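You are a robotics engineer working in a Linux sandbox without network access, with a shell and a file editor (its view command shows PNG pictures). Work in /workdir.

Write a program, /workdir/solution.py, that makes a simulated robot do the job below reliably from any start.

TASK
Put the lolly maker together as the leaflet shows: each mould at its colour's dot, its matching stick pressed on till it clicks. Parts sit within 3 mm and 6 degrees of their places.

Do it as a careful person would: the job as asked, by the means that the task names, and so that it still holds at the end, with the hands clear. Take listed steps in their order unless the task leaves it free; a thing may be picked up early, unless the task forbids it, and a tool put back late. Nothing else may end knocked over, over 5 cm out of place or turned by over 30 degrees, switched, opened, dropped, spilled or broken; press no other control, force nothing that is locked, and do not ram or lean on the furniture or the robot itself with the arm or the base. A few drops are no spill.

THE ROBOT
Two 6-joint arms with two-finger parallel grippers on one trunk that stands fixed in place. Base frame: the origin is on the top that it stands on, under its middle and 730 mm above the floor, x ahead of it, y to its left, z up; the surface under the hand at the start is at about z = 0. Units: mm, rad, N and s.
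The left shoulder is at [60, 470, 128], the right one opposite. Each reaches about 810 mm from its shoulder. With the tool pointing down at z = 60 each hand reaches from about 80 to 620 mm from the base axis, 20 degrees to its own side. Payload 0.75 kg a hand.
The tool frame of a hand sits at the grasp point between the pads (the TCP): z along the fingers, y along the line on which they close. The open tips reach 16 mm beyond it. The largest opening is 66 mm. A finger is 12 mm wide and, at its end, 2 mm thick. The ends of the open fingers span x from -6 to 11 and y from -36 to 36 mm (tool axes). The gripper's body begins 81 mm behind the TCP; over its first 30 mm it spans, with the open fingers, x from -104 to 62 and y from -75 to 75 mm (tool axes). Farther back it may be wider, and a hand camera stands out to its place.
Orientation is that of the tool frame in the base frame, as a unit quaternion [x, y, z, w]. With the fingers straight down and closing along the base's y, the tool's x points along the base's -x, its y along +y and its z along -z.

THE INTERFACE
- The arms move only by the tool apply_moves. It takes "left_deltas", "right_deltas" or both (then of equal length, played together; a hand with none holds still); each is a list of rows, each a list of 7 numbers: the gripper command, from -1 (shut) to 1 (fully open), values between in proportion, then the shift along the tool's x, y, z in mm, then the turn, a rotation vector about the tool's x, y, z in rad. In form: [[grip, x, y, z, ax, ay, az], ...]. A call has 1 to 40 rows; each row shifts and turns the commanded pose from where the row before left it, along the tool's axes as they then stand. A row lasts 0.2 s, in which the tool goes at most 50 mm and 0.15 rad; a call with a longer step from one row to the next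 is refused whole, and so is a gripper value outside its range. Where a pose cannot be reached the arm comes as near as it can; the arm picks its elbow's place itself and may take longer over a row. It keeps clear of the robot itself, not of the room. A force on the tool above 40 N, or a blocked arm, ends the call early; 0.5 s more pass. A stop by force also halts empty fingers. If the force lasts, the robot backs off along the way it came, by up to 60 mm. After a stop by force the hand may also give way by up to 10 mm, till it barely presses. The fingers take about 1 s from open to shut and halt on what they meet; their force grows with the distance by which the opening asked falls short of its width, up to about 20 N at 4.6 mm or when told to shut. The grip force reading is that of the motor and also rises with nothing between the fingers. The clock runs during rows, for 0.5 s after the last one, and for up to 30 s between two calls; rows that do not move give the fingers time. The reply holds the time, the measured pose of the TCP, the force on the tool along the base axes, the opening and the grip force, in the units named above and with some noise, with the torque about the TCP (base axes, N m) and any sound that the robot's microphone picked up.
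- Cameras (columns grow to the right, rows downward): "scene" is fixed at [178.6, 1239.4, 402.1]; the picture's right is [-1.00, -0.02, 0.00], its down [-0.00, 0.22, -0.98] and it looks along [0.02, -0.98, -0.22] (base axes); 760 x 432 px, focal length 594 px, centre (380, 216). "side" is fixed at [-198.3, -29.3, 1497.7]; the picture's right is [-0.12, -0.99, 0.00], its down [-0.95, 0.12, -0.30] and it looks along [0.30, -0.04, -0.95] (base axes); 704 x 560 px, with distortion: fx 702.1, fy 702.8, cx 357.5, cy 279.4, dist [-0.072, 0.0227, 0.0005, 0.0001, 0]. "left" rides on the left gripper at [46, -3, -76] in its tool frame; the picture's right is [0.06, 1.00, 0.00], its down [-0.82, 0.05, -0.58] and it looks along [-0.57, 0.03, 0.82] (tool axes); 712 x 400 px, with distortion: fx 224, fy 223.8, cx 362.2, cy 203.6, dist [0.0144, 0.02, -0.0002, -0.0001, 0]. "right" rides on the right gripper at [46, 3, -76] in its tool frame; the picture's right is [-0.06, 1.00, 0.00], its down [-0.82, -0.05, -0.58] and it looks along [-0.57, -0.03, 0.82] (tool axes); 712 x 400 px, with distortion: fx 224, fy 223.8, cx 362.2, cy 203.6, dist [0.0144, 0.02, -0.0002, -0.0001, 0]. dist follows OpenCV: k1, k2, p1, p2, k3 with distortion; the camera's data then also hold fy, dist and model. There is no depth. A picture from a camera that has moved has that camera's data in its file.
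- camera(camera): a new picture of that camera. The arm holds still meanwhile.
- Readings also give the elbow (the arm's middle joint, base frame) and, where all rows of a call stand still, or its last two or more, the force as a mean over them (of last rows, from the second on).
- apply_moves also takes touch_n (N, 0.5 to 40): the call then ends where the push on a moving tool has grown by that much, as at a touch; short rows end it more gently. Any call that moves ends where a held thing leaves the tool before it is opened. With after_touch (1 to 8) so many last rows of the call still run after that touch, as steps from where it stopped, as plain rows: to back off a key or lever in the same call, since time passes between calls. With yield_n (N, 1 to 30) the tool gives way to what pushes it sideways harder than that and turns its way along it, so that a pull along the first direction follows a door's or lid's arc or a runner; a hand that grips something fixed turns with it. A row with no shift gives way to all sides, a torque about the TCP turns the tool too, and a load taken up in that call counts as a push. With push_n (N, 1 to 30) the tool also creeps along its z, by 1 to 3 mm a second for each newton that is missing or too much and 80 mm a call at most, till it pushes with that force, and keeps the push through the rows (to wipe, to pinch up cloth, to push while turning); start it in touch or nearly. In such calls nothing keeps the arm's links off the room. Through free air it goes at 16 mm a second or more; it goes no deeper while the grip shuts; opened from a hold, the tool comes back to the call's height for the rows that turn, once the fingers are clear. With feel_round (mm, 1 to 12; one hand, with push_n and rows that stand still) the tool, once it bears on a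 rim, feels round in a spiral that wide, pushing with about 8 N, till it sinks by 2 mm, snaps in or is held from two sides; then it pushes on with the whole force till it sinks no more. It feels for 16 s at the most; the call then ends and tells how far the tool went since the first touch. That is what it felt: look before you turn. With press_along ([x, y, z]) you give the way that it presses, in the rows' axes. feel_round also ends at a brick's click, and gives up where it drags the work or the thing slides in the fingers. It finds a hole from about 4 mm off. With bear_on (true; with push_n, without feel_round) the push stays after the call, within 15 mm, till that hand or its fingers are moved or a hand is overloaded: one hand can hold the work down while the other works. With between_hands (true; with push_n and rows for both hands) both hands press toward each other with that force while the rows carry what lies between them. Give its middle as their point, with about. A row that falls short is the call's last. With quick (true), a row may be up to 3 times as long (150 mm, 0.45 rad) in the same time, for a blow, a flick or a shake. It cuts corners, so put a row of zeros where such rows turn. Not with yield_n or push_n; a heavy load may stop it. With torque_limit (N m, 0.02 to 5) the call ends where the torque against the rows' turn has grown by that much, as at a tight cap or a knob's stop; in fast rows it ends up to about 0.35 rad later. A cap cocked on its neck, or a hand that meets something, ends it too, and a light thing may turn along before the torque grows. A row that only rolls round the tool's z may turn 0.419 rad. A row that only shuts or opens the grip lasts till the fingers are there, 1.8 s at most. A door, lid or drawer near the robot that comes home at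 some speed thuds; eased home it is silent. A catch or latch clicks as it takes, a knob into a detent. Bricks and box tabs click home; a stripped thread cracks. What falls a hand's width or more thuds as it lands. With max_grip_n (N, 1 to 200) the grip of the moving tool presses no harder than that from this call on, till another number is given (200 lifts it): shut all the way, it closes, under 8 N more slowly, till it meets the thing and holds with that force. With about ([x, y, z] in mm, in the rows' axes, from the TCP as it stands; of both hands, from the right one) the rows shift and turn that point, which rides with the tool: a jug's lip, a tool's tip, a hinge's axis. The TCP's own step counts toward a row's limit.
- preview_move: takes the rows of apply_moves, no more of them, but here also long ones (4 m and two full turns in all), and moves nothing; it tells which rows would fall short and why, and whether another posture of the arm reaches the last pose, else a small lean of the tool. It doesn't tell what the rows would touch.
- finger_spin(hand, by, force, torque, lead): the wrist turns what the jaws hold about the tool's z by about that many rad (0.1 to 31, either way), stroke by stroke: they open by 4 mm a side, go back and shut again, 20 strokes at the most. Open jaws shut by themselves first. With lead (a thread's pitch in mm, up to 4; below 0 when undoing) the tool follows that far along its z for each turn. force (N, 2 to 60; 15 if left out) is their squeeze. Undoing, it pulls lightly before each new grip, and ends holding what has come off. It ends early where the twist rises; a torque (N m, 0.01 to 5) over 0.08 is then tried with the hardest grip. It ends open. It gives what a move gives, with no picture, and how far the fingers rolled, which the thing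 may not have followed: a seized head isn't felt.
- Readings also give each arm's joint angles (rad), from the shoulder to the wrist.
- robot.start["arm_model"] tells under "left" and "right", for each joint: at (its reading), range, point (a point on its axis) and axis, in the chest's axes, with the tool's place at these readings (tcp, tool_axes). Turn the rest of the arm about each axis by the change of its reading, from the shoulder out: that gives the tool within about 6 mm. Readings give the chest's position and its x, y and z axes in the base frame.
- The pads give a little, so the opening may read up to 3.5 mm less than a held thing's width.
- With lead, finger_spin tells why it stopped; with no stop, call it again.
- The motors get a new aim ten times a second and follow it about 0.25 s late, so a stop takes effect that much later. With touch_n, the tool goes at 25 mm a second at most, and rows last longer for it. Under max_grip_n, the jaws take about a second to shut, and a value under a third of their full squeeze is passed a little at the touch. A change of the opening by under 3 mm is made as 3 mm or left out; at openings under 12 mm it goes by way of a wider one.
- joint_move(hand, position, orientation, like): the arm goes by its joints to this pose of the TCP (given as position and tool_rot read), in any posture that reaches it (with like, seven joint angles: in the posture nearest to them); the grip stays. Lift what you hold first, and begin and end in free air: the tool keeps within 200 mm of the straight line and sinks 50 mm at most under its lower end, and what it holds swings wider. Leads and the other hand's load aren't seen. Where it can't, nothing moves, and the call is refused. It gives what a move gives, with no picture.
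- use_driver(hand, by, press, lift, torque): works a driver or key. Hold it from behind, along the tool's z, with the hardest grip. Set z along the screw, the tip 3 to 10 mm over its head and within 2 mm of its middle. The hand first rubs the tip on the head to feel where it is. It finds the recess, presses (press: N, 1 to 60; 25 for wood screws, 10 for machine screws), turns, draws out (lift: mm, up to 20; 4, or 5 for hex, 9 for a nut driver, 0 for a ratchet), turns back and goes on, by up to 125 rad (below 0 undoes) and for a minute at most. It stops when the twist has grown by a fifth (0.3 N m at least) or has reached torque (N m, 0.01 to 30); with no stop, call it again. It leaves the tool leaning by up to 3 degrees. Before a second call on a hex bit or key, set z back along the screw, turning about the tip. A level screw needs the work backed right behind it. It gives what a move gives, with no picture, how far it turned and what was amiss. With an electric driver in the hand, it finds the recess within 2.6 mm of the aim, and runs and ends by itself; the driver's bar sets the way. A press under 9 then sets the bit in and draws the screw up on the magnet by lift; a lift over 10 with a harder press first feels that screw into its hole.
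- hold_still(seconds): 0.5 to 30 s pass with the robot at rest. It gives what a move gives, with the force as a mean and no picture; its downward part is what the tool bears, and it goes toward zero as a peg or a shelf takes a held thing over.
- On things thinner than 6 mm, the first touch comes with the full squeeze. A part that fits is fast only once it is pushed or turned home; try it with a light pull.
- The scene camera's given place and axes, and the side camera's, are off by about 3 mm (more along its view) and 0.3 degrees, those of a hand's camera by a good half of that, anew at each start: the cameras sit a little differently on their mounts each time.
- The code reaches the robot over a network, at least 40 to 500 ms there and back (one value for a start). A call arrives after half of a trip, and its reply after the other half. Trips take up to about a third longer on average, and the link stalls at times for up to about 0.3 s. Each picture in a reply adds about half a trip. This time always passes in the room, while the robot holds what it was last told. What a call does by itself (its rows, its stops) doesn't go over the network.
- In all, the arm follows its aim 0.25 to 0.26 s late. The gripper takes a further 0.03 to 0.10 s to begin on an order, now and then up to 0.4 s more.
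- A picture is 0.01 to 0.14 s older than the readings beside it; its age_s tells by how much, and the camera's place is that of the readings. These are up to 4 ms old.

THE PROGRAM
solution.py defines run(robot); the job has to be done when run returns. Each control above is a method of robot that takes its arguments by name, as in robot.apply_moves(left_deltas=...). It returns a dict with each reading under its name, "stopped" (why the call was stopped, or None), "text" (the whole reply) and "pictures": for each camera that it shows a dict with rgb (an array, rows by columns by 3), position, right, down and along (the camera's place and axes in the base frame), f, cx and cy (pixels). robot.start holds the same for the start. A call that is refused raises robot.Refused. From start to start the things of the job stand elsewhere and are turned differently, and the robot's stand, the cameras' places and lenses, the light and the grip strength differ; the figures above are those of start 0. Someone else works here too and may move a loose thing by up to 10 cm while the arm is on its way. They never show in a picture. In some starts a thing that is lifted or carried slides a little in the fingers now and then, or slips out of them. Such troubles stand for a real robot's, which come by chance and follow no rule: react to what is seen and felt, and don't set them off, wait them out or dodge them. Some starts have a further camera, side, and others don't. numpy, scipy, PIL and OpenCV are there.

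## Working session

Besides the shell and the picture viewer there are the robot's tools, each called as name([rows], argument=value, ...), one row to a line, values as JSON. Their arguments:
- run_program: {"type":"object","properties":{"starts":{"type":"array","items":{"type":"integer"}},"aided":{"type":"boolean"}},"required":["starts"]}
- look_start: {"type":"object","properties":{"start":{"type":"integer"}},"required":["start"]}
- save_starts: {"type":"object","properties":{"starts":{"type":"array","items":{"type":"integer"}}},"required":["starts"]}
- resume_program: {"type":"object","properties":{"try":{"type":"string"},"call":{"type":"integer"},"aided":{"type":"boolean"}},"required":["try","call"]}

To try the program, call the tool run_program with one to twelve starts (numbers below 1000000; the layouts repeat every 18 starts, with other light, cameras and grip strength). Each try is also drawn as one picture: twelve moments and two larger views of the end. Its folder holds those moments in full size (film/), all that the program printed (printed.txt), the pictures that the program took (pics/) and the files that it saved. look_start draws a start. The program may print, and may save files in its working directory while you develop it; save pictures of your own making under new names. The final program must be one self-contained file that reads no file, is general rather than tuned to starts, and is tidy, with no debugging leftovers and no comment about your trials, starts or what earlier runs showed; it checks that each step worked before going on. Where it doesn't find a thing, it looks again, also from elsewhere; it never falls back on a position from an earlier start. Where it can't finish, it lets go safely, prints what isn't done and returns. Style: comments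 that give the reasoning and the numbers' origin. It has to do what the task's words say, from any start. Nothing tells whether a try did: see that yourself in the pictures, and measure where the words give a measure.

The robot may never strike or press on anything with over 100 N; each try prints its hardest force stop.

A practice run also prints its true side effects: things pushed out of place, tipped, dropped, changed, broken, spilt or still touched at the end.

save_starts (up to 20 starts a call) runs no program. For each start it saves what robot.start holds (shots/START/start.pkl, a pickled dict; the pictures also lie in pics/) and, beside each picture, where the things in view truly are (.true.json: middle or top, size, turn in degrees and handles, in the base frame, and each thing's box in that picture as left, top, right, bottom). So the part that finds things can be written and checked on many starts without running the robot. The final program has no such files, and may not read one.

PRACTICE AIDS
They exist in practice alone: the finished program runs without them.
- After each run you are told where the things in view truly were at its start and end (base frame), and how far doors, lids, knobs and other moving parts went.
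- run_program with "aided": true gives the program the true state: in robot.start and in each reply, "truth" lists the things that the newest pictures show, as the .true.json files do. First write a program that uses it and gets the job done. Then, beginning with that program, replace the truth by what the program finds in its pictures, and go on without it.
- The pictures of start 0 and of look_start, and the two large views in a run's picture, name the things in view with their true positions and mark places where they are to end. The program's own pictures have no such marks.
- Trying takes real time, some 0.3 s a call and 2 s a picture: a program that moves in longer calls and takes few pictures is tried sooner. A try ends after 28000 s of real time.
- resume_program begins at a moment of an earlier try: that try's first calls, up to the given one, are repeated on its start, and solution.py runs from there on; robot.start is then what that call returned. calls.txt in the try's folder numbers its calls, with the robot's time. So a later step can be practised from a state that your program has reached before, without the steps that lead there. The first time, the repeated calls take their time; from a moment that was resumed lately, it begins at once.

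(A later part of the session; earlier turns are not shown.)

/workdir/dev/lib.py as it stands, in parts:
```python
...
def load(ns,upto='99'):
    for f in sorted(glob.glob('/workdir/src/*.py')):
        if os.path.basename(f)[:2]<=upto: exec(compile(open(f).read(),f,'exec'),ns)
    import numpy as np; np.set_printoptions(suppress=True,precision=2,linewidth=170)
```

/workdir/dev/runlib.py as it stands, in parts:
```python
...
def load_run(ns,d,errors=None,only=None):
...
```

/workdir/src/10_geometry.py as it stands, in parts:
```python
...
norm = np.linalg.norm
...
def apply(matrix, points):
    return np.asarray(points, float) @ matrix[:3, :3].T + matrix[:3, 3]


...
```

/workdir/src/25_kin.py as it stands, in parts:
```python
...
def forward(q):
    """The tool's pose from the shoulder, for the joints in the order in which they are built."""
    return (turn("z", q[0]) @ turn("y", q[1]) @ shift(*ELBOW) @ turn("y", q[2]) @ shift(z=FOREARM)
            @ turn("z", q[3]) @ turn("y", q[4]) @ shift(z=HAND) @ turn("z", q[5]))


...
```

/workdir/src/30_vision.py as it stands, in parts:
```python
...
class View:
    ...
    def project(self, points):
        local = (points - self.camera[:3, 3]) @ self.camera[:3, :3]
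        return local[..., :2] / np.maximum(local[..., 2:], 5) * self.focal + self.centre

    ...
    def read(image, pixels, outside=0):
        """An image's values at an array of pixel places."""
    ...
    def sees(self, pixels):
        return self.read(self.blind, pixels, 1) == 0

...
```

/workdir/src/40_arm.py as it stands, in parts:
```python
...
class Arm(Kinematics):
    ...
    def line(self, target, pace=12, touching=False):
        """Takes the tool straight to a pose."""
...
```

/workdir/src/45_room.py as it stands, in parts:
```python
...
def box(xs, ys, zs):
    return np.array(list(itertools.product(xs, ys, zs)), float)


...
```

View /workdir/v/t.png

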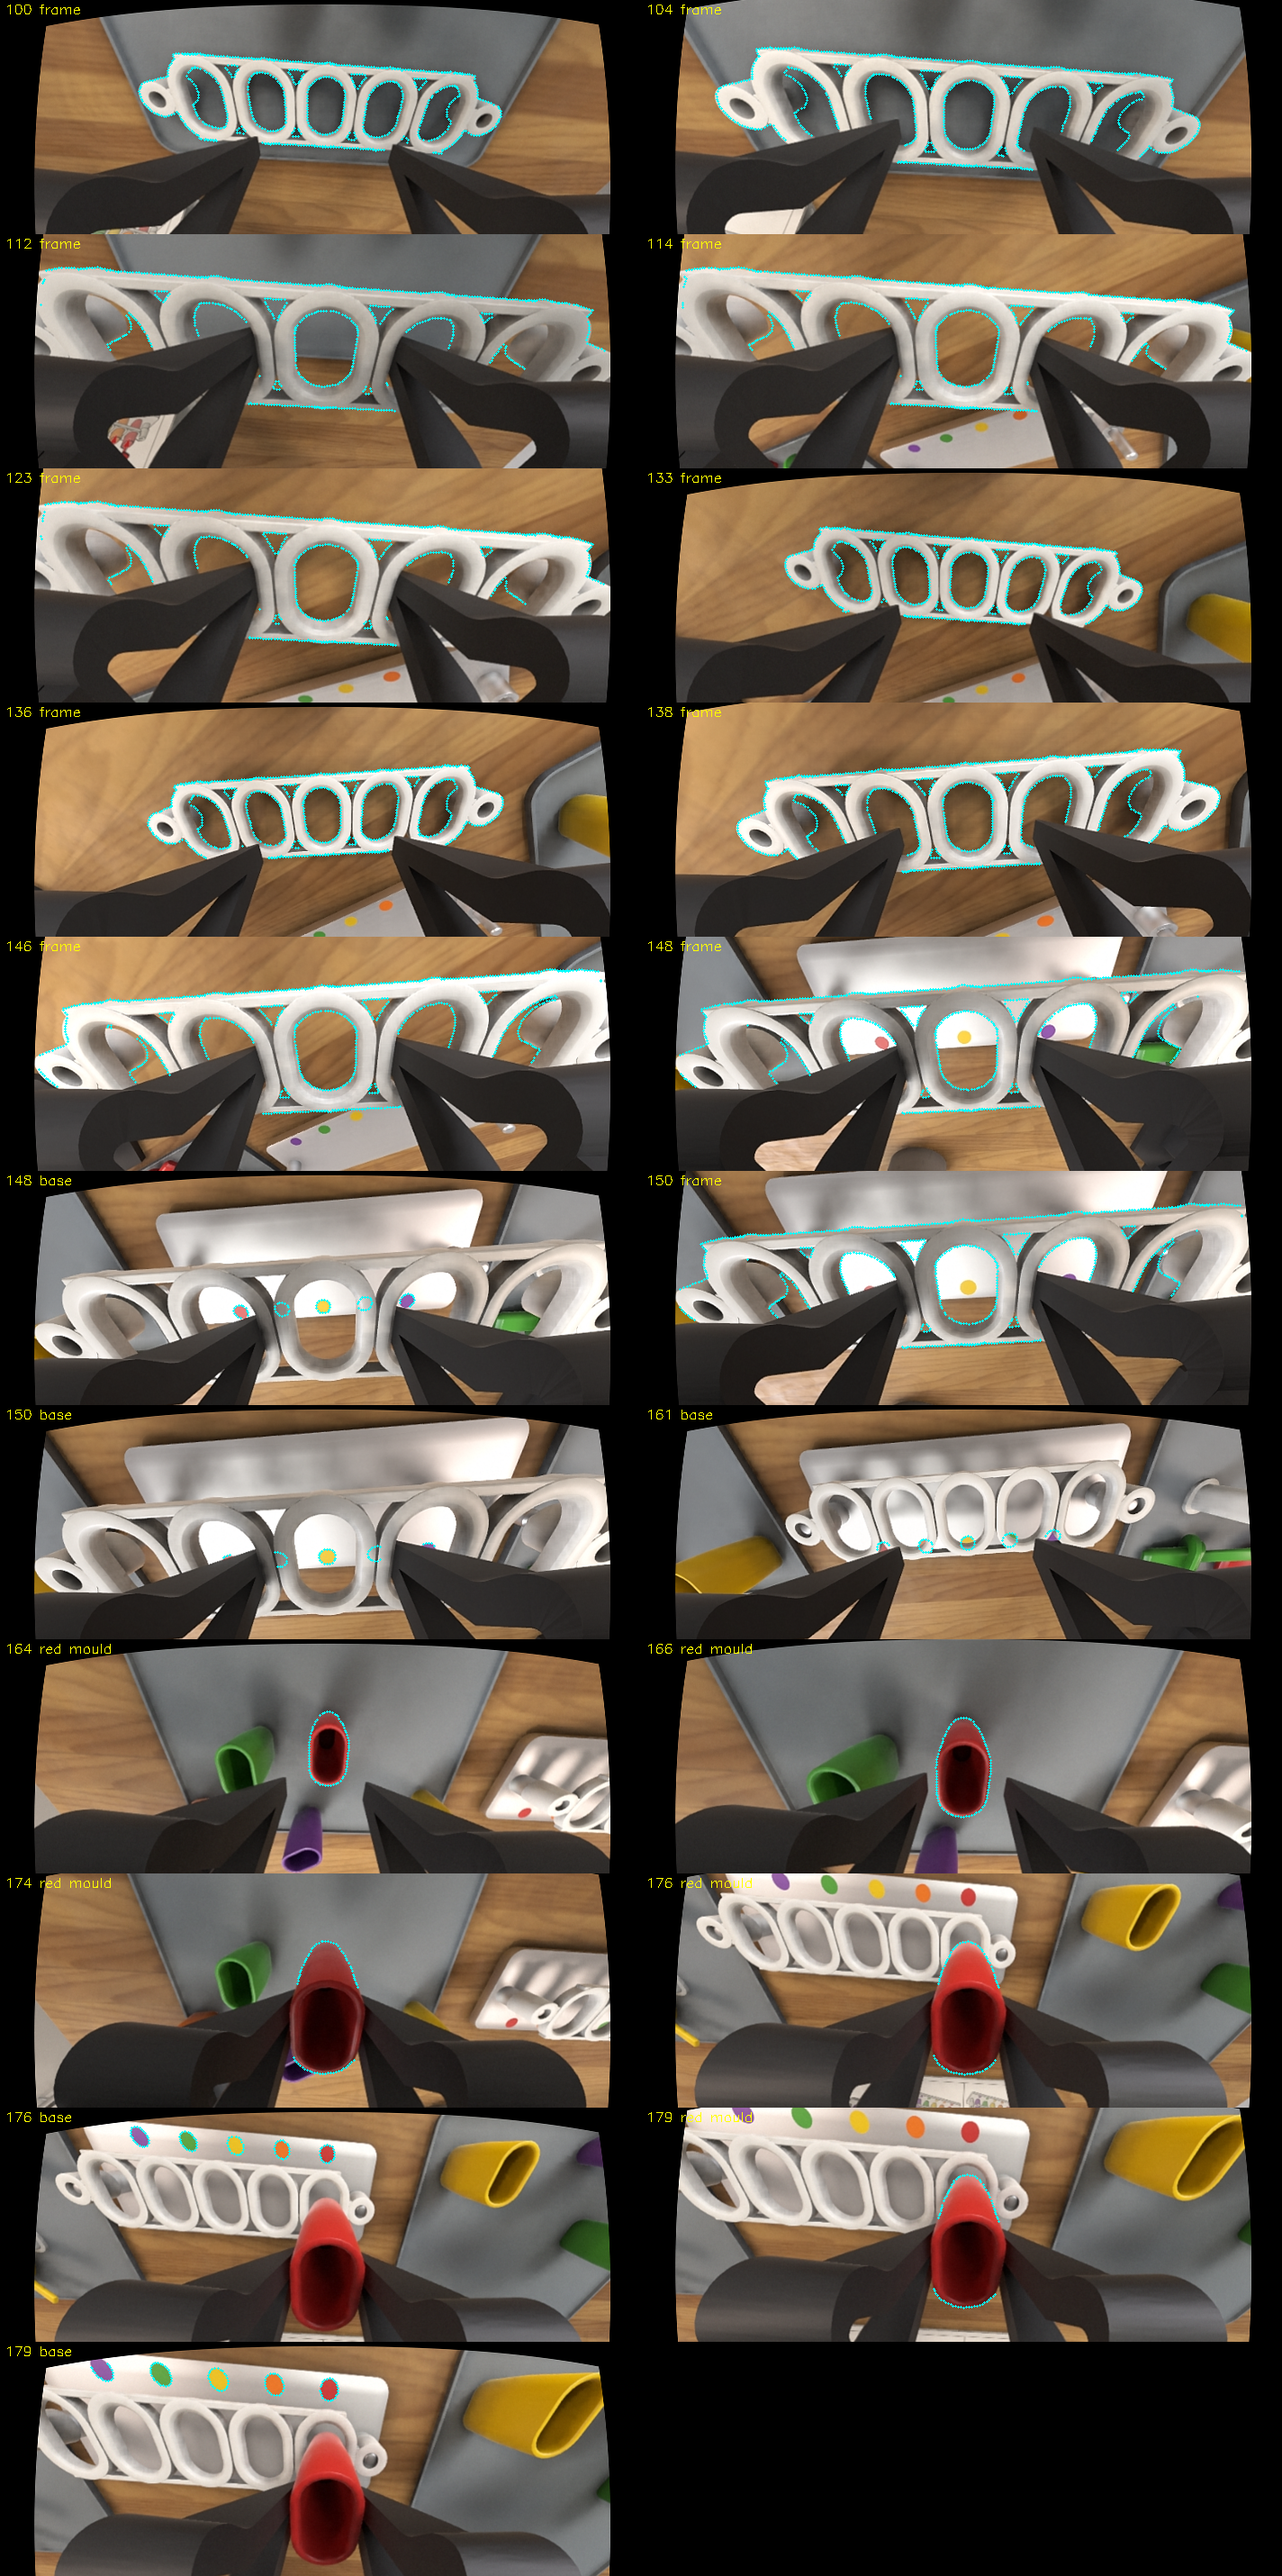

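```bash
cd /workdir && python3 dev/ins.py runs/009_start0 177 190 m | grep -v fit; python3 dev/ins.py runs/009_start3 110 130 m; python3 - <<'EOF'
import pickle,numpy as np
log=pickle.load(open('/workdir/runs/009_start0/calls.pkl','rb'))
for i in range(180,185):
    n,kw,r=log[i]; print(i,np.round(np.sum(kw['left_deltas'],0)[1:],3),r['left_joint angles'],r['left_wrist_torque'])
EOF
```

```text
177   l rows10 [283.4 -12.2 134.2] F[ 14. -27.   5.] o25.8 g20.5  
178   l rows2 [283.8 -12.3 136.9] F[ 0.  2. -9.] o25.8 g20.2  
180   l rows2 [283.5 -12.3 134.8] F[ 14. -26.   5.] o25.8 g19.7  
181   l rows1 [282.5 -13.1 129.6] F[ 13. -27.   5.] o25.8 g19.8  
182   l rows2 [282.7 -12.7 121.8] F[ 13. -26.   3.] o25.8 g20.3  
183   l rows2 [282.  -13.  115.5] F[ 12. -27.   3.] o25.8 g19.7  
184   l rows2 [282.9 -12.3 114. ] F[ 11. -23.   2.] o25.8 g19.8  
110   l rows2 [404.7 404.6  41.5] F[2. 0. 6.] o66.0 g0.1  
111   l rows2 [405.6 401.8  37.7] F[4. 1. 6.] o66.0 g0.0  
112   l rows3 [405.5 401.8  37.3] F[1. 1. 6.] o57.9 g33.1  
113   l rows13 [405.2 401.8 113.3] F[ -2.   0. -10.] o57.9 g33.0  
114 fit frame n745 sh0.72 moved 0.5/0.3 z79.5 1.5,-0.3,-0.5 ax0.3 ro0.2
115   l rows30 [275.5  -1.7 147.1] F[-7. 15. -3.] o57.9 g32.8  
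116 fit frame n736 sh0.43 moved 0.1/0.2 z112.7 -1.7,-0.4,-2.3 ax0.5 ro0.2
116 fit base n66 sh0.53 moved 0.6/0.2 z-0.3 -0.9,-0.4,-0.3 ax0.0 ro0.3
117   l rows8 [274.4  -3.2 102.2] F[ 3. -4.  6.] o57.9 g33.0  
118 fit frame n730 sh0.35 moved 0.2/0.5 z67.8 -1.7,-0.2,-2.2 ax0.4 ro0.3
118 fit base n45 sh0.40 moved 0.4/0.1 z-0.1 -0.7,0.0,-0.1 ax0.0 ro0.2
119   l rows1 [274.7  -3.8 100.3] F[ 3. -5.  5.] o57.9 g32.5  
120   l rows1 [274.   -2.4  97.6] F[  6. -14.   1.] o57.9 g32.8  
121   l rows1 [273.7  -4.   98.2] F[-2.  2. -6.] o57.9 g32.8  
122   l rows1 [275.4  -3.   98.5] F[ 1. -2. -7.] o57.9 g32.2  
123   l rows1 [275.   -2.1  98.5] F[-1.  1. -8.] o57.9 g33.0  
124   l rows1 [275.2  -2.7 100.3] F[ -2.   4. -10.] o57.9 g32.2  
125   l rows2 [275.3  -2.3  94.9] F[ 10. -23.   1.] o57.9 g33.5  
126   l rows1 [275.4  -2.5  94.4] F[  9. -23.   5.] o57.9 g32.8  
180 [ 1.085e+00  1.342e+00  6.763e+00 -7.000e-03 -6.000e-03 -2.000e-03] [1.112, 0.654, 0.0, 0.904, 0.054, 1.6, 1.112] [0.27, 0.28, -0.01]
181 [ 3.600e-02  2.900e-02  5.761e+00  2.000e-03 -4.000e-03 -2.000e-03] [1.117, 0.648, 0.0, 0.932, 0.047, 1.571, 1.122] [0.29, 0.25, -0.08]
182 [-1.937  1.14   6.384 -0.     0.     0.008] [1.117, 0.648, 0.0, 0.958, 0.045, 1.546, 1.117] [0.24, 0.25, -0.02]
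183 [ 2.560e-01 -1.370e-01  5.286e+00  3.000e-03  5.000e-03 -2.000e-03] [1.117, 0.648, 0.0, 0.979, 0.049, 1.524, 1.114] [0.33, 0.08, -0.01]
184 [-8.720e-01  3.640e-01  4.846e+00  1.000e-03 -1.000e-03 -1.200e-02] [1.114, 0.648, 0.0, 0.984, 0.051, 1.52, 1.114] [0.35, 0.1, -0.04]
```

```bash
cd /workdir && cat > dev/lagdata.py <<'EOF'
import pickle,numpy as np
def moves(ns,d):
    """(side, call, cmd, q, q_before, cmd_before, last row's step, holding)"""
    log=pickle.load(open(d+'/calls.pkl','rb')); C={}; Q={}; out=[]
    for i,(name,kw,r) in enumerate(log):
        if 'refused' in r or name not in('joint_move','apply_moves'): continue
        s=kw.get('hand') or ('left' if 'left_deltas' in kw else 'right'); sg=1 if s=='left' else -1
        q=np.delete(r[s+'_joint angles'],2)*[-sg,1,1,-sg,1,-sg]
        ik=lambda T:ns['inverse'](ns['shift'](-60,-470*sg,-128)@T)
        if name=='joint_move': C[s]=ns['pose'](ns['Rotation'].from_quat(kw['orientation']).as_matrix(),kw['position'])
        elif C.get(s) is not None:
            c0=ik(C[s]); path=[c0]
            for row in kw[s+'_deltas']: C[s]=C[s]@ns['twist'](row[1:]); path.append(ik(C[s]))
            if r['stopped']: C[s]=None
            else: out.append(dict(s=s,i=i,c=path[-1],q=q,q0=Q[s],c0=c0,path=np.array(path),F=np.array(r[s+'_ft_force']),g=r[s+'_grasp_force']))
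        Q[s]=q
    return out
EOF
cat > dev/l1.py <<'EOF'
import sys; sys.path.insert(0,'dev'); import lib,lagdata; lib.load(globals(),'40')
import matplotlib; matplotlib.use('Agg'); import matplotlib.pyplot as plt
EOF
python3 -c "import matplotlib" 2>&1; cat > dev/l1.py <<'EOF'
import sys; sys.path.insert(0,'dev'); import lib,lagdata; lib.load(globals(),'40')
def levers(q):
    a=q[1]; b=q[1]+q[2]
    T=forward(np.r_[0,q[1:]]); el=59.5*np.cos(a)+300*np.sin(a); wr=el+300*np.sin(b)
    return np.array([el,wr-el,T[0,3]-wr])/100
W,H=420,300; im=np.full((H*2,W*3,3),255,np.uint8); cols=[(255,0,0),(0,160,0),(0,0,255),(200,0,200),(0,160,200),(90,90,90)]
for k,d in enumerate(sys.argv[1:]):
    for m in lagdata.moves(globals(),d):
        L=levers(m['q'])
        for j in range(6):
            dq=m['q'][j]-m['q0'][j]; p=m['path'][:,j]
            if abs(dq)<.006 or (np.diff(p)*np.sign(dq)<-1e-3).any(): continue
            x={1:(1.6*L[0]+L[1]+.3*L[2])/8,2:(L[1]+.3*L[2])/4}.get(j,.5+L[2]/4 if j==4 else abs(dq))
            y=(m['q'][j]-m['c'][j])*1000
            u=(int(j%3*W+20+np.clip(x,0,1)*380),int(j//3*H+(230-y*3.5 if j in(1,) else 150-y*7)))
            cv2.circle(im,u,2,cols[k],-1 if dq>0 else 1)
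for j in range(6):
    for y in range(-20,70,10):
        v=int(j//3*H+(230-y*3.5 if j==1 else 150-y*7))
        if j//3*H<v<j//3*H+H: cv2.line(im,(j%3*W,v),(j%3*W+W-10,v),(200,200,200)); cv2.putText(im,str(y),(j%3*W,v),0,.35,0)
cv2.imwrite('v/t.png',im)
EOF
python3 dev/l1.py runs/009_start0 runs/009_start3 runs/008_start1 runs/008_start14 runs/008_start15
```

```text
Traceback (most recent call last):
  File "<string>", line 1, in <module>
    import matplotlib
ModuleNotFoundError: No module named 'matplotlib'
```

View /workdir/v/t.png

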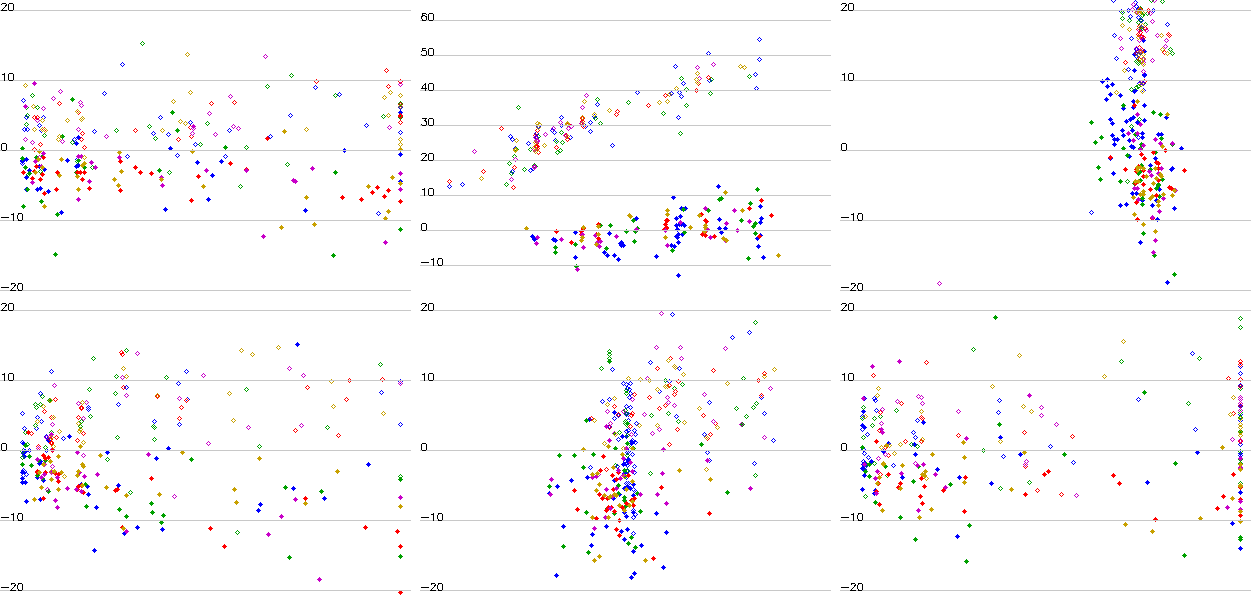

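```bash
cd /workdir && cat > dev/p4.py <<'EOF'
import sys; sys.path.insert(0,'dev'); import lib,runlib,pickle; lib.load(globals(),'55')
C=[]
for d in('runs/009_start0','runs/009_start3'):
    log,arms,views=runlib.load_run(globals(),d)
    b=[n for n in pickle.load(open(d+'/notes.pkl','rb')) if n[0]=='survey'][0][1]['base']
    for v in views.values():
        for x in(-121,121):
            p=apply(b,(x,0,45)); w=v.camera[:3,3]-p; u=v.project(p)
            if v.sees(v.project(p+box((-9,9),(-9,9),(-20,25)))).all() and v.n<140:
                side=norm(v.project(p+[0,0,20])-v.project(p-[0,0,20])); C.append((side,v,b,x))
tiles=[]
for side,v,b,x in sorted(C,key=lambda c:-c[0])[:8]:
    p=apply(b,(x,0,45)); w=v.camera[:3,3]-p; w[2]=0; w/=norm(w); t=np.cross([0,0,1],w)
    z,s=np.mgrid[75:5:-.2,-16:16:.2]
    im=v.read(v.rgb,v.project(p*[1,1,0]+s[...,None]*t+z[...,None]*[0,0,1])).copy()
    im=cv2.normalize(im,None,0,255,cv2.NORM_MINMAX)
    for zz in(16,32,36,56,64): cv2.line(im,(0,int((75-zz)*5)),(14,int((75-zz)*5)),(255,0,0)); cv2.putText(im,str(zz),(14,int((75-zz)*5)+4),0,.35,(255,0,0))
    cv2.putText(im,'%.0f'%np.degrees(np.arctan2((v.camera[:3,3]-p)[2],norm((v.camera[:3,3]-p)[:2]))),(125,14),0,.5,(0,0,255)); tiles.append(im)
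cv2.imwrite('v/t.png',np.hstack(tiles)[...,::-1])
EOF
python3 dev/p4.py; cat start0/pics/000_side.json | head -c 300; ls start0/pics
```

```text
{"position": [-198.3, -29.3, 1497.7], "right": [-0.121, -0.9927, 0.0], "down": [-0.946, 0.1153, -0.303], "along": [0.3008, -0.0367, -0.953], "f": 702.1, "cx": 357.5, "cy": 279.4, "fy": 702.8, "dist": [-0.072, 0.0227, 0.0005, 0.0001, 0], "model": "radial", "age_s": 0.133}000_left.json
000_left.png
000_right.json
000_right.png
000_scene.json
000_scene.png
000_side.json
000_side.png
```

View /workdir/v/t.png

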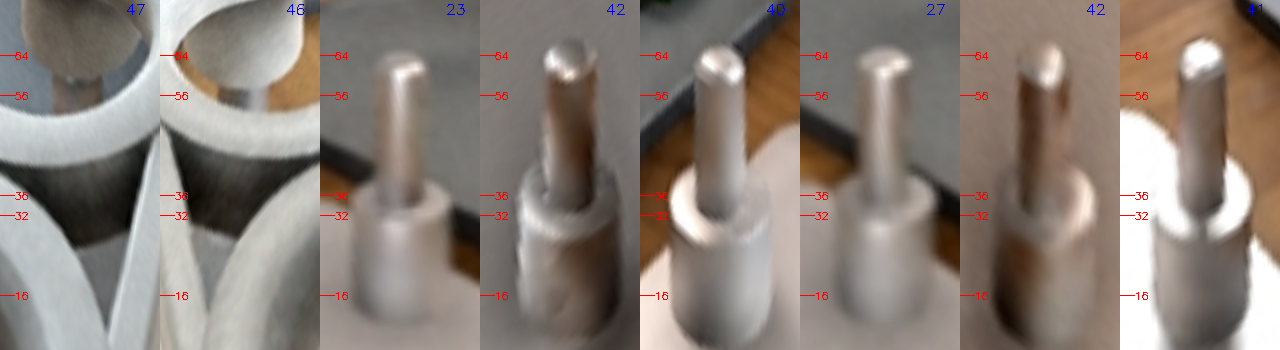

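```bash
cd /workdir && ls -la . src dev && wc -l src/*.py && cat build.sh
```

```text
.:
total 112
drwxr-xr-x  9 agent agent  4096 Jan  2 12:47 .
drwxr-xr-x 22 root  root   4096 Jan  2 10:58 ..
-rwxr-xr-x  1 agent agent   184 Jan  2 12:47 build.sh
drwxr-xr-x  2 agent agent  4096 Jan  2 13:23 dev
drwxr-xr-x  2 agent agent  4096 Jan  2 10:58 pics
drwxr-xr-x 25 agent agent  4096 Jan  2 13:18 runs
drwxr-xr-x 20 agent agent  4096 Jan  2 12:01 shots
-rw-r--r--  1 agent agent 68577 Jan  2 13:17 solution.py
drwxr-xr-x  2 agent agent  4096 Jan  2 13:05 src
drwxr-xr-x  3 agent agent  4096 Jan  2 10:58 start0
drwxr-xr-x  2 agent agent  4096 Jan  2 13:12 v

dev:
total 164
drwxr-xr-x 2 agent agent 4096 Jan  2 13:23 .
drwxr-xr-x 9 agent agent 4096 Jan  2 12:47 ..
-rw-r--r-- 1 agent agent  568 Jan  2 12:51 d1.py
-rw-r--r-- 1 agent agent 1077 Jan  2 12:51 d2.py
-rw-r--r-- 1 agent agent  819 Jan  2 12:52 d3.py
-rw-r--r-- 1 agent agent  702 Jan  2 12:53 d4.py
-rw-r--r-- 1 agent agent  568 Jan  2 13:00 draw.py
-rw-r--r-- 1 agent agent  944 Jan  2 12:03 e1.py
-rw-r--r-- 1 agent agent 1104 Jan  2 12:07 e2.py
-rw-r--r-- 1 agent agent 2508 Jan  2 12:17 e3.py
-rw-r--r-- 1 agent agent 3103 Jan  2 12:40 e4.py
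-rw-r--r-- 1 agent agent  363 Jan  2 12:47 e5.py
-rw-r--r-- 1 agent agent  509 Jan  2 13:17 e6.py
-rw-r--r-- 1 agent agent 3332 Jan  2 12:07 explib.py
-rw-r--r-- 1 agent agent 1250 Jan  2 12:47 fake.py
-rw-r--r-- 1 agent agent 1274 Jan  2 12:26 fing.py
-rw-r--r-- 1 agent agent 1261 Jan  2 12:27 fing2.py
-rw-r--r-- 1 agent agent 2904 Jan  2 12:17 fiterr.py
-rw-r--r-- 1 agent agent 2512 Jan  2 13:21 ins.py
-rw-r--r-- 1 agent agent  928 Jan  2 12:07 kin.py
-rw-r--r-- 1 agent agent 1188 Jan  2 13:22 l1.py
-rw-r--r-- 1 agent agent 1036 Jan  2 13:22 lagdata.py
-rw-r--r-- 1 agent agent  272 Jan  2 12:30 lib.py
-rw-r--r-- 1 agent agent  701 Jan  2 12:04 mont.py
-rw-r--r-- 1 agent agent 2091 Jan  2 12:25 offcal.py
-rw-r--r-- 1 agent agent  555 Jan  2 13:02 p1.py
-rw-r--r-- 1 agent agent  960 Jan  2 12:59 p2.py
-rw-r--r-- 1 agent agent 1148 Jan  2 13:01 p3.py
-rw-r--r-- 1 agent agent 1252 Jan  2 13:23 p4.py
-rw-r--r-- 1 agent agent 1307 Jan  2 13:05 q1.py
-rw-r--r-- 1 agent agent 1154 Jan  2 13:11 q2.py
-rw-r--r-- 1 agent agent 1875 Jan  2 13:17 rec.py
-rw-r--r-- 1 agent agent 2000 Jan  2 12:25 rect.py
-rw-r--r-- 1 agent agent 1116 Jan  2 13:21 runlib.py
-rw-r--r-- 1 agent agent 2375 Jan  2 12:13 sfm.py
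-rw-r--r-- 1 agent agent 4318 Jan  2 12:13 sfm2.py
-rw-r--r-- 1 agent agent 6374 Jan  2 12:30 shapefit.py
-rw-r--r-- 1 agent agent 1849 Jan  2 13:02 truth.py
-rw-r--r-- 1 agent agent 1017 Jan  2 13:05 tscene.py

src:
total 92
drwxr-xr-x 2 agent agent  4096 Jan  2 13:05 .
drwxr-xr-x 9 agent agent  4096 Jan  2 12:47 ..
-rw-r--r-- 1 agent agent  1820 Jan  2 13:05 10_geometry.py
-rw-r--r-- 1 agent agent  5381 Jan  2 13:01 20_shapes.py
-rw-r--r-- 1 agent agent  4179 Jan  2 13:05 25_kin.py
-rw-r--r-- 1 agent agent 13063 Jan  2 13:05 30_vision.py
-rw-r--r-- 1 agent agent  6568 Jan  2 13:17 40_arm.py
-rw-r--r-- 1 agent agent  2133 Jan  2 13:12 45_room.py
-rw-r--r-- 1 agent agent 13038 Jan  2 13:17 50_scene.py
-rw-r--r-- 1 agent agent  8019 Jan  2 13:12 55_plan.py
-rw-r--r-- 1 agent agent 11992 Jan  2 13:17 60_job.py
   63 src/10_geometry.py
   89 src/20_shapes.py
   82 src/25_kin.py
  219 src/30_vision.py
  131 src/40_arm.py
   43 src/45_room.py
  240 src/50_scene.py
  136 src/55_plan.py
  255 src/60_job.py
 1258 total
#!/bin/bash
# build.sh [extra dev files]: concatenates src into solution.py
cd /workdir; cat src/*.py "$@" > solution.py; python3 -c "import ast;ast.parse(open('solution.py').read())"
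```

```bash
cd /workdir && cat src/10_geometry.py src/20_shapes.py
```

```text
import itertools
from collections import namedtuple

import cv2
import numpy as np
from scipy.optimize import least_squares
from scipy.spatial import ConvexHull, cKDTree
from scipy.spatial.transform import Rotation

# ------------------------------------------------------------------------------------------------
# Geometry. A pose is a 4 x 4 matrix; lengths are in mm, angles in rad.
# ------------------------------------------------------------------------------------------------

DEG = np.pi / 180
inv = np.linalg.inv
norm = np.linalg.norm


def pose(rotation, position):
    matrix = np.eye(4)
    matrix[:3, :3], matrix[:3, 3] = rotation, position
    return matrix


def shift(x=0.0, y=0.0, z=0.0):
    return pose(np.eye(3), (x, y, z))


def turn(axis, angle):
    i, j = {"x": (1, 2), "y": (2, 0), "z": (0, 1)}[axis]
    matrix = np.eye(4)
    matrix[i, i] = matrix[j, j] = np.cos(angle)
    matrix[j, i], matrix[i, j] = np.sin(angle), -np.sin(angle)
    return matrix


def twist(six):
    """The pose of three shifts and a rotation vector."""
    return pose(cv2.Rodrigues(np.array(six[3:], float))[0], six[:3])


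def nudged(start, six):
    """A pose shifted, and turned about its own origin, along the base axes."""
    return pose(twist(six)[:3, :3] @ start[:3, :3], start[:3, 3] + six[:3])


def difference(end, start):
    """The six numbers that nudge start into end."""
    rotation = Rotation.from_matrix(end[:3, :3] @ start[:3, :3].T)
    return np.r_[end[:3, 3] - start[:3, 3], rotation.as_rotvec()]


def apply(matrix, points):
    return np.asarray(points, float) @ matrix[:3, :3].T + matrix[:3, 3]


def ramp(value, low, high):
    """0 at low, 1 at high, in proportion between."""
    return np.clip((value - low) / (high - low), 0, 1)


DOWN, HALF_TURN = turn("y", np.pi), turn("z", np.pi)


# ------------------------------------------------------------------------------------------------
# The parts' shapes, measured in close pictures from known camera places.
# ------------------------------------------------------------------------------------------------

def outline(z, half_x, half_y, radius=None, x=0.0, y=0.0):
    """A level rectangle with round corners; without a radius its short sides are half circles."""
    radius = min(half_x, half_y) if radius is None else radius
    angle = (np.arange(4)[:, None] + np.linspace(0, 1, 6)).ravel() * np.pi / 2
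    side_x, side_y = np.repeat([1, -1, -1, 1], 6), np.repeat([1, 1, -1, -1], 6)
    return np.c_[x + side_x * (half_x - radius + 0.01) + radius * np.cos(angle),
                 y + side_y * (half_y - radius + 0.01) + radius * np.sin(angle),
                 np.full(24, z)]


def solid(*sections, x=0.0, y=0.0):
    """The outlines of a body from its bottom up, closed at both ends."""
    sections = [(sections[0][0], 0, 0), *sections, (sections[-1][0], 0, 0)]
    return [outline(*section, x=x, y=y) for section in sections]


def tube(bottom, top, outer, inner, x=0.0):
    """The outlines of a hollow body: up its outside and down its inside."""
    sections = [(bottom, *outer), (top, *outer), (top, *inner), (bottom, *inner), (bottom, *outer)]
    return [outline(*section, x=x) for section in sections]


class Shape:
    """A mesh of four-cornered faces, stretched between the outlines of each of its bodies."""

    def __init__(self, *bodies):
        self.bodies = [np.vstack(body) for body in bodies]
        self.vertices = np.vstack(self.bodies)
        faces, first = [], 0
        for body in bodies:
            for level, k in itertools.product(range(len(body) - 1), range(24)):
                a, b = first + 24 * level + k, first + 24 * level + (k + 1) % 24
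                faces.append((a, b, b + 24, a + 24))
            first += 24 * len(body)
        self.faces = np.array(faces)
        corners = self.vertices[self.faces]
        self.centres = corners.mean(1)
        self.normals = np.cross(corners[:, 2] - corners[:, 0], corners[:, 3] - corners[:, 1])
        sides = {}
        for index, face in enumerate(faces):
            for a, b in zip(face, face[1:] + face[:1]):
                key = frozenset((tuple(self.vertices[a]), tuple(self.vertices[b])))
                sides.setdefault(key, [a, b]).append(index)
        # Each row: an edge's two vertices, then the face to its left and the one to its right.
        self.edges = np.array([side for side in sides.values() if len(side) == 4])
        # Points all over the surface, about 3 mm apart, to measure clearances with.
        u, v = (grid.ravel()[:, None, None] for grid in np.mgrid[0:1:40j, 0:1:40j])
        dense = ((1 - u) * ((1 - v) * corners[:, 0] + v * corners[:, 1])
                 + u * ((1 - v) * corners[:, 3] + v * corners[:, 2])).reshape(-1, 3)
        cell = np.round(dense / 3) @ [1e6, 1e3, 1]
        self.points = dense[np.unique(cell, return_index=True)[1]]
        self.middle = self.points.mean(0)


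PITCH, POST, PLATE_TOP, DOT_SIDE = 44.0, 121.0, 16.0, -39.0
POST_SHOULDER, POST_TOP, MOULD_HEIGHT = 32.0, 64.0, 82.0

# A mould's origin is the middle of its bottom, a stick's that of its cap's underside. Both are
# thin along x. A stick is a blade, a plug with a lead-in, a cap and a handle.
MOULD = Shape(solid(*[(z, half, half + 8) for z, half in
                      ((0, 9.2), (10, 11.2), (25, 12.3), (45, 13.45), (MOULD_HEIGHT, 13.45))]))
STICK = Shape(solid((-60, 2, 6.5, 1.5), (-7, 2, 6.5, 1.5)),
              solid((-7.2, 8.3, 16.3), (-5.2, 9.9, 17.9), (0, 9.9, 17.9)),
              solid((0, 16.4, 24.4), (3.8, 16.4, 24.4)),
              solid((3.8, 6, 12), (37, 6, 12), (40, 3.7, 9.7)))
# The frame and the base are long along x. The frame is five rings between two rails, on two sleeves.
FRAME = Shape(*[tube(23.4, 32, (22, 30), (14.3, 22.3), x=PITCH * k) for k in range(-2, 3)],
              *[solid((24, 100, 2, 0.3), (32, 100, 2, 0.3), y=y) for y in (-27.2, 27.2)],
              *[tube(0, 32, (12, 12), (5.5, 5.5), x=x) for x in (-POST, POST)])
BASE = Shape(solid((0, 137, 50, 12), (PLATE_TOP, 137, 50, 12)),
             *[solid((PLATE_TOP, 10, 10), (POST_SHOULDER, 10, 10), (POST_SHOULDER + 0.1, 5, 5),
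                     (POST_TOP, 5, 5), x=x) for x in (-POST, POST)])
# The plate's sides mirror the table, so only its top and the dots on it are looked for.
PLATE = Shape(solid((PLATE_TOP - 0.1, 137, 50, 12), (PLATE_TOP, 137, 50, 12)))
DOT_PLACES = np.array([(PITCH * k, DOT_SIDE, PLATE_TOP) for k in range(-2, 3)])
DOTS = [Shape(solid((z - 0.1, 7.4, 7.4), (z, 7.4, 7.4), x=x, y=y)) for x, y, z in DOT_PLACES]
# The five holders for sticks that are part of the fittings tray, from that tray's middle.
HOLDERS = Shape(*[solid((5, 16, 12), (8, 16, 12), (8.1, 11.5, 7.5), (71, 11.5, 7.5), x=x, y=y)
                  for x, y in ((-45, -100), (-45, 0), (-45, 100), (45, -50), (45, 50))])
# The trays are 320 x 280 mm. The leaflet leans back from its lower edge, which is its origin.
TRAY_HALF, TRAY_FLOOR, TRAY_RIM = np.array([140.0, 160.0]), 5.0, 9.0
RIM = Shape(tube(TRAY_RIM - 1, TRAY_RIM, (*TRAY_HALF, 12), (*(TRAY_HALF - 5), 8)))
LEAFLET_TOP = 265.0
LEAFLET = np.array([(0.56 * z, y, z) for z in np.arange(0, LEAFLET_TOP + 6, 6) for y in np.arange(-222, 223, 6)])
```

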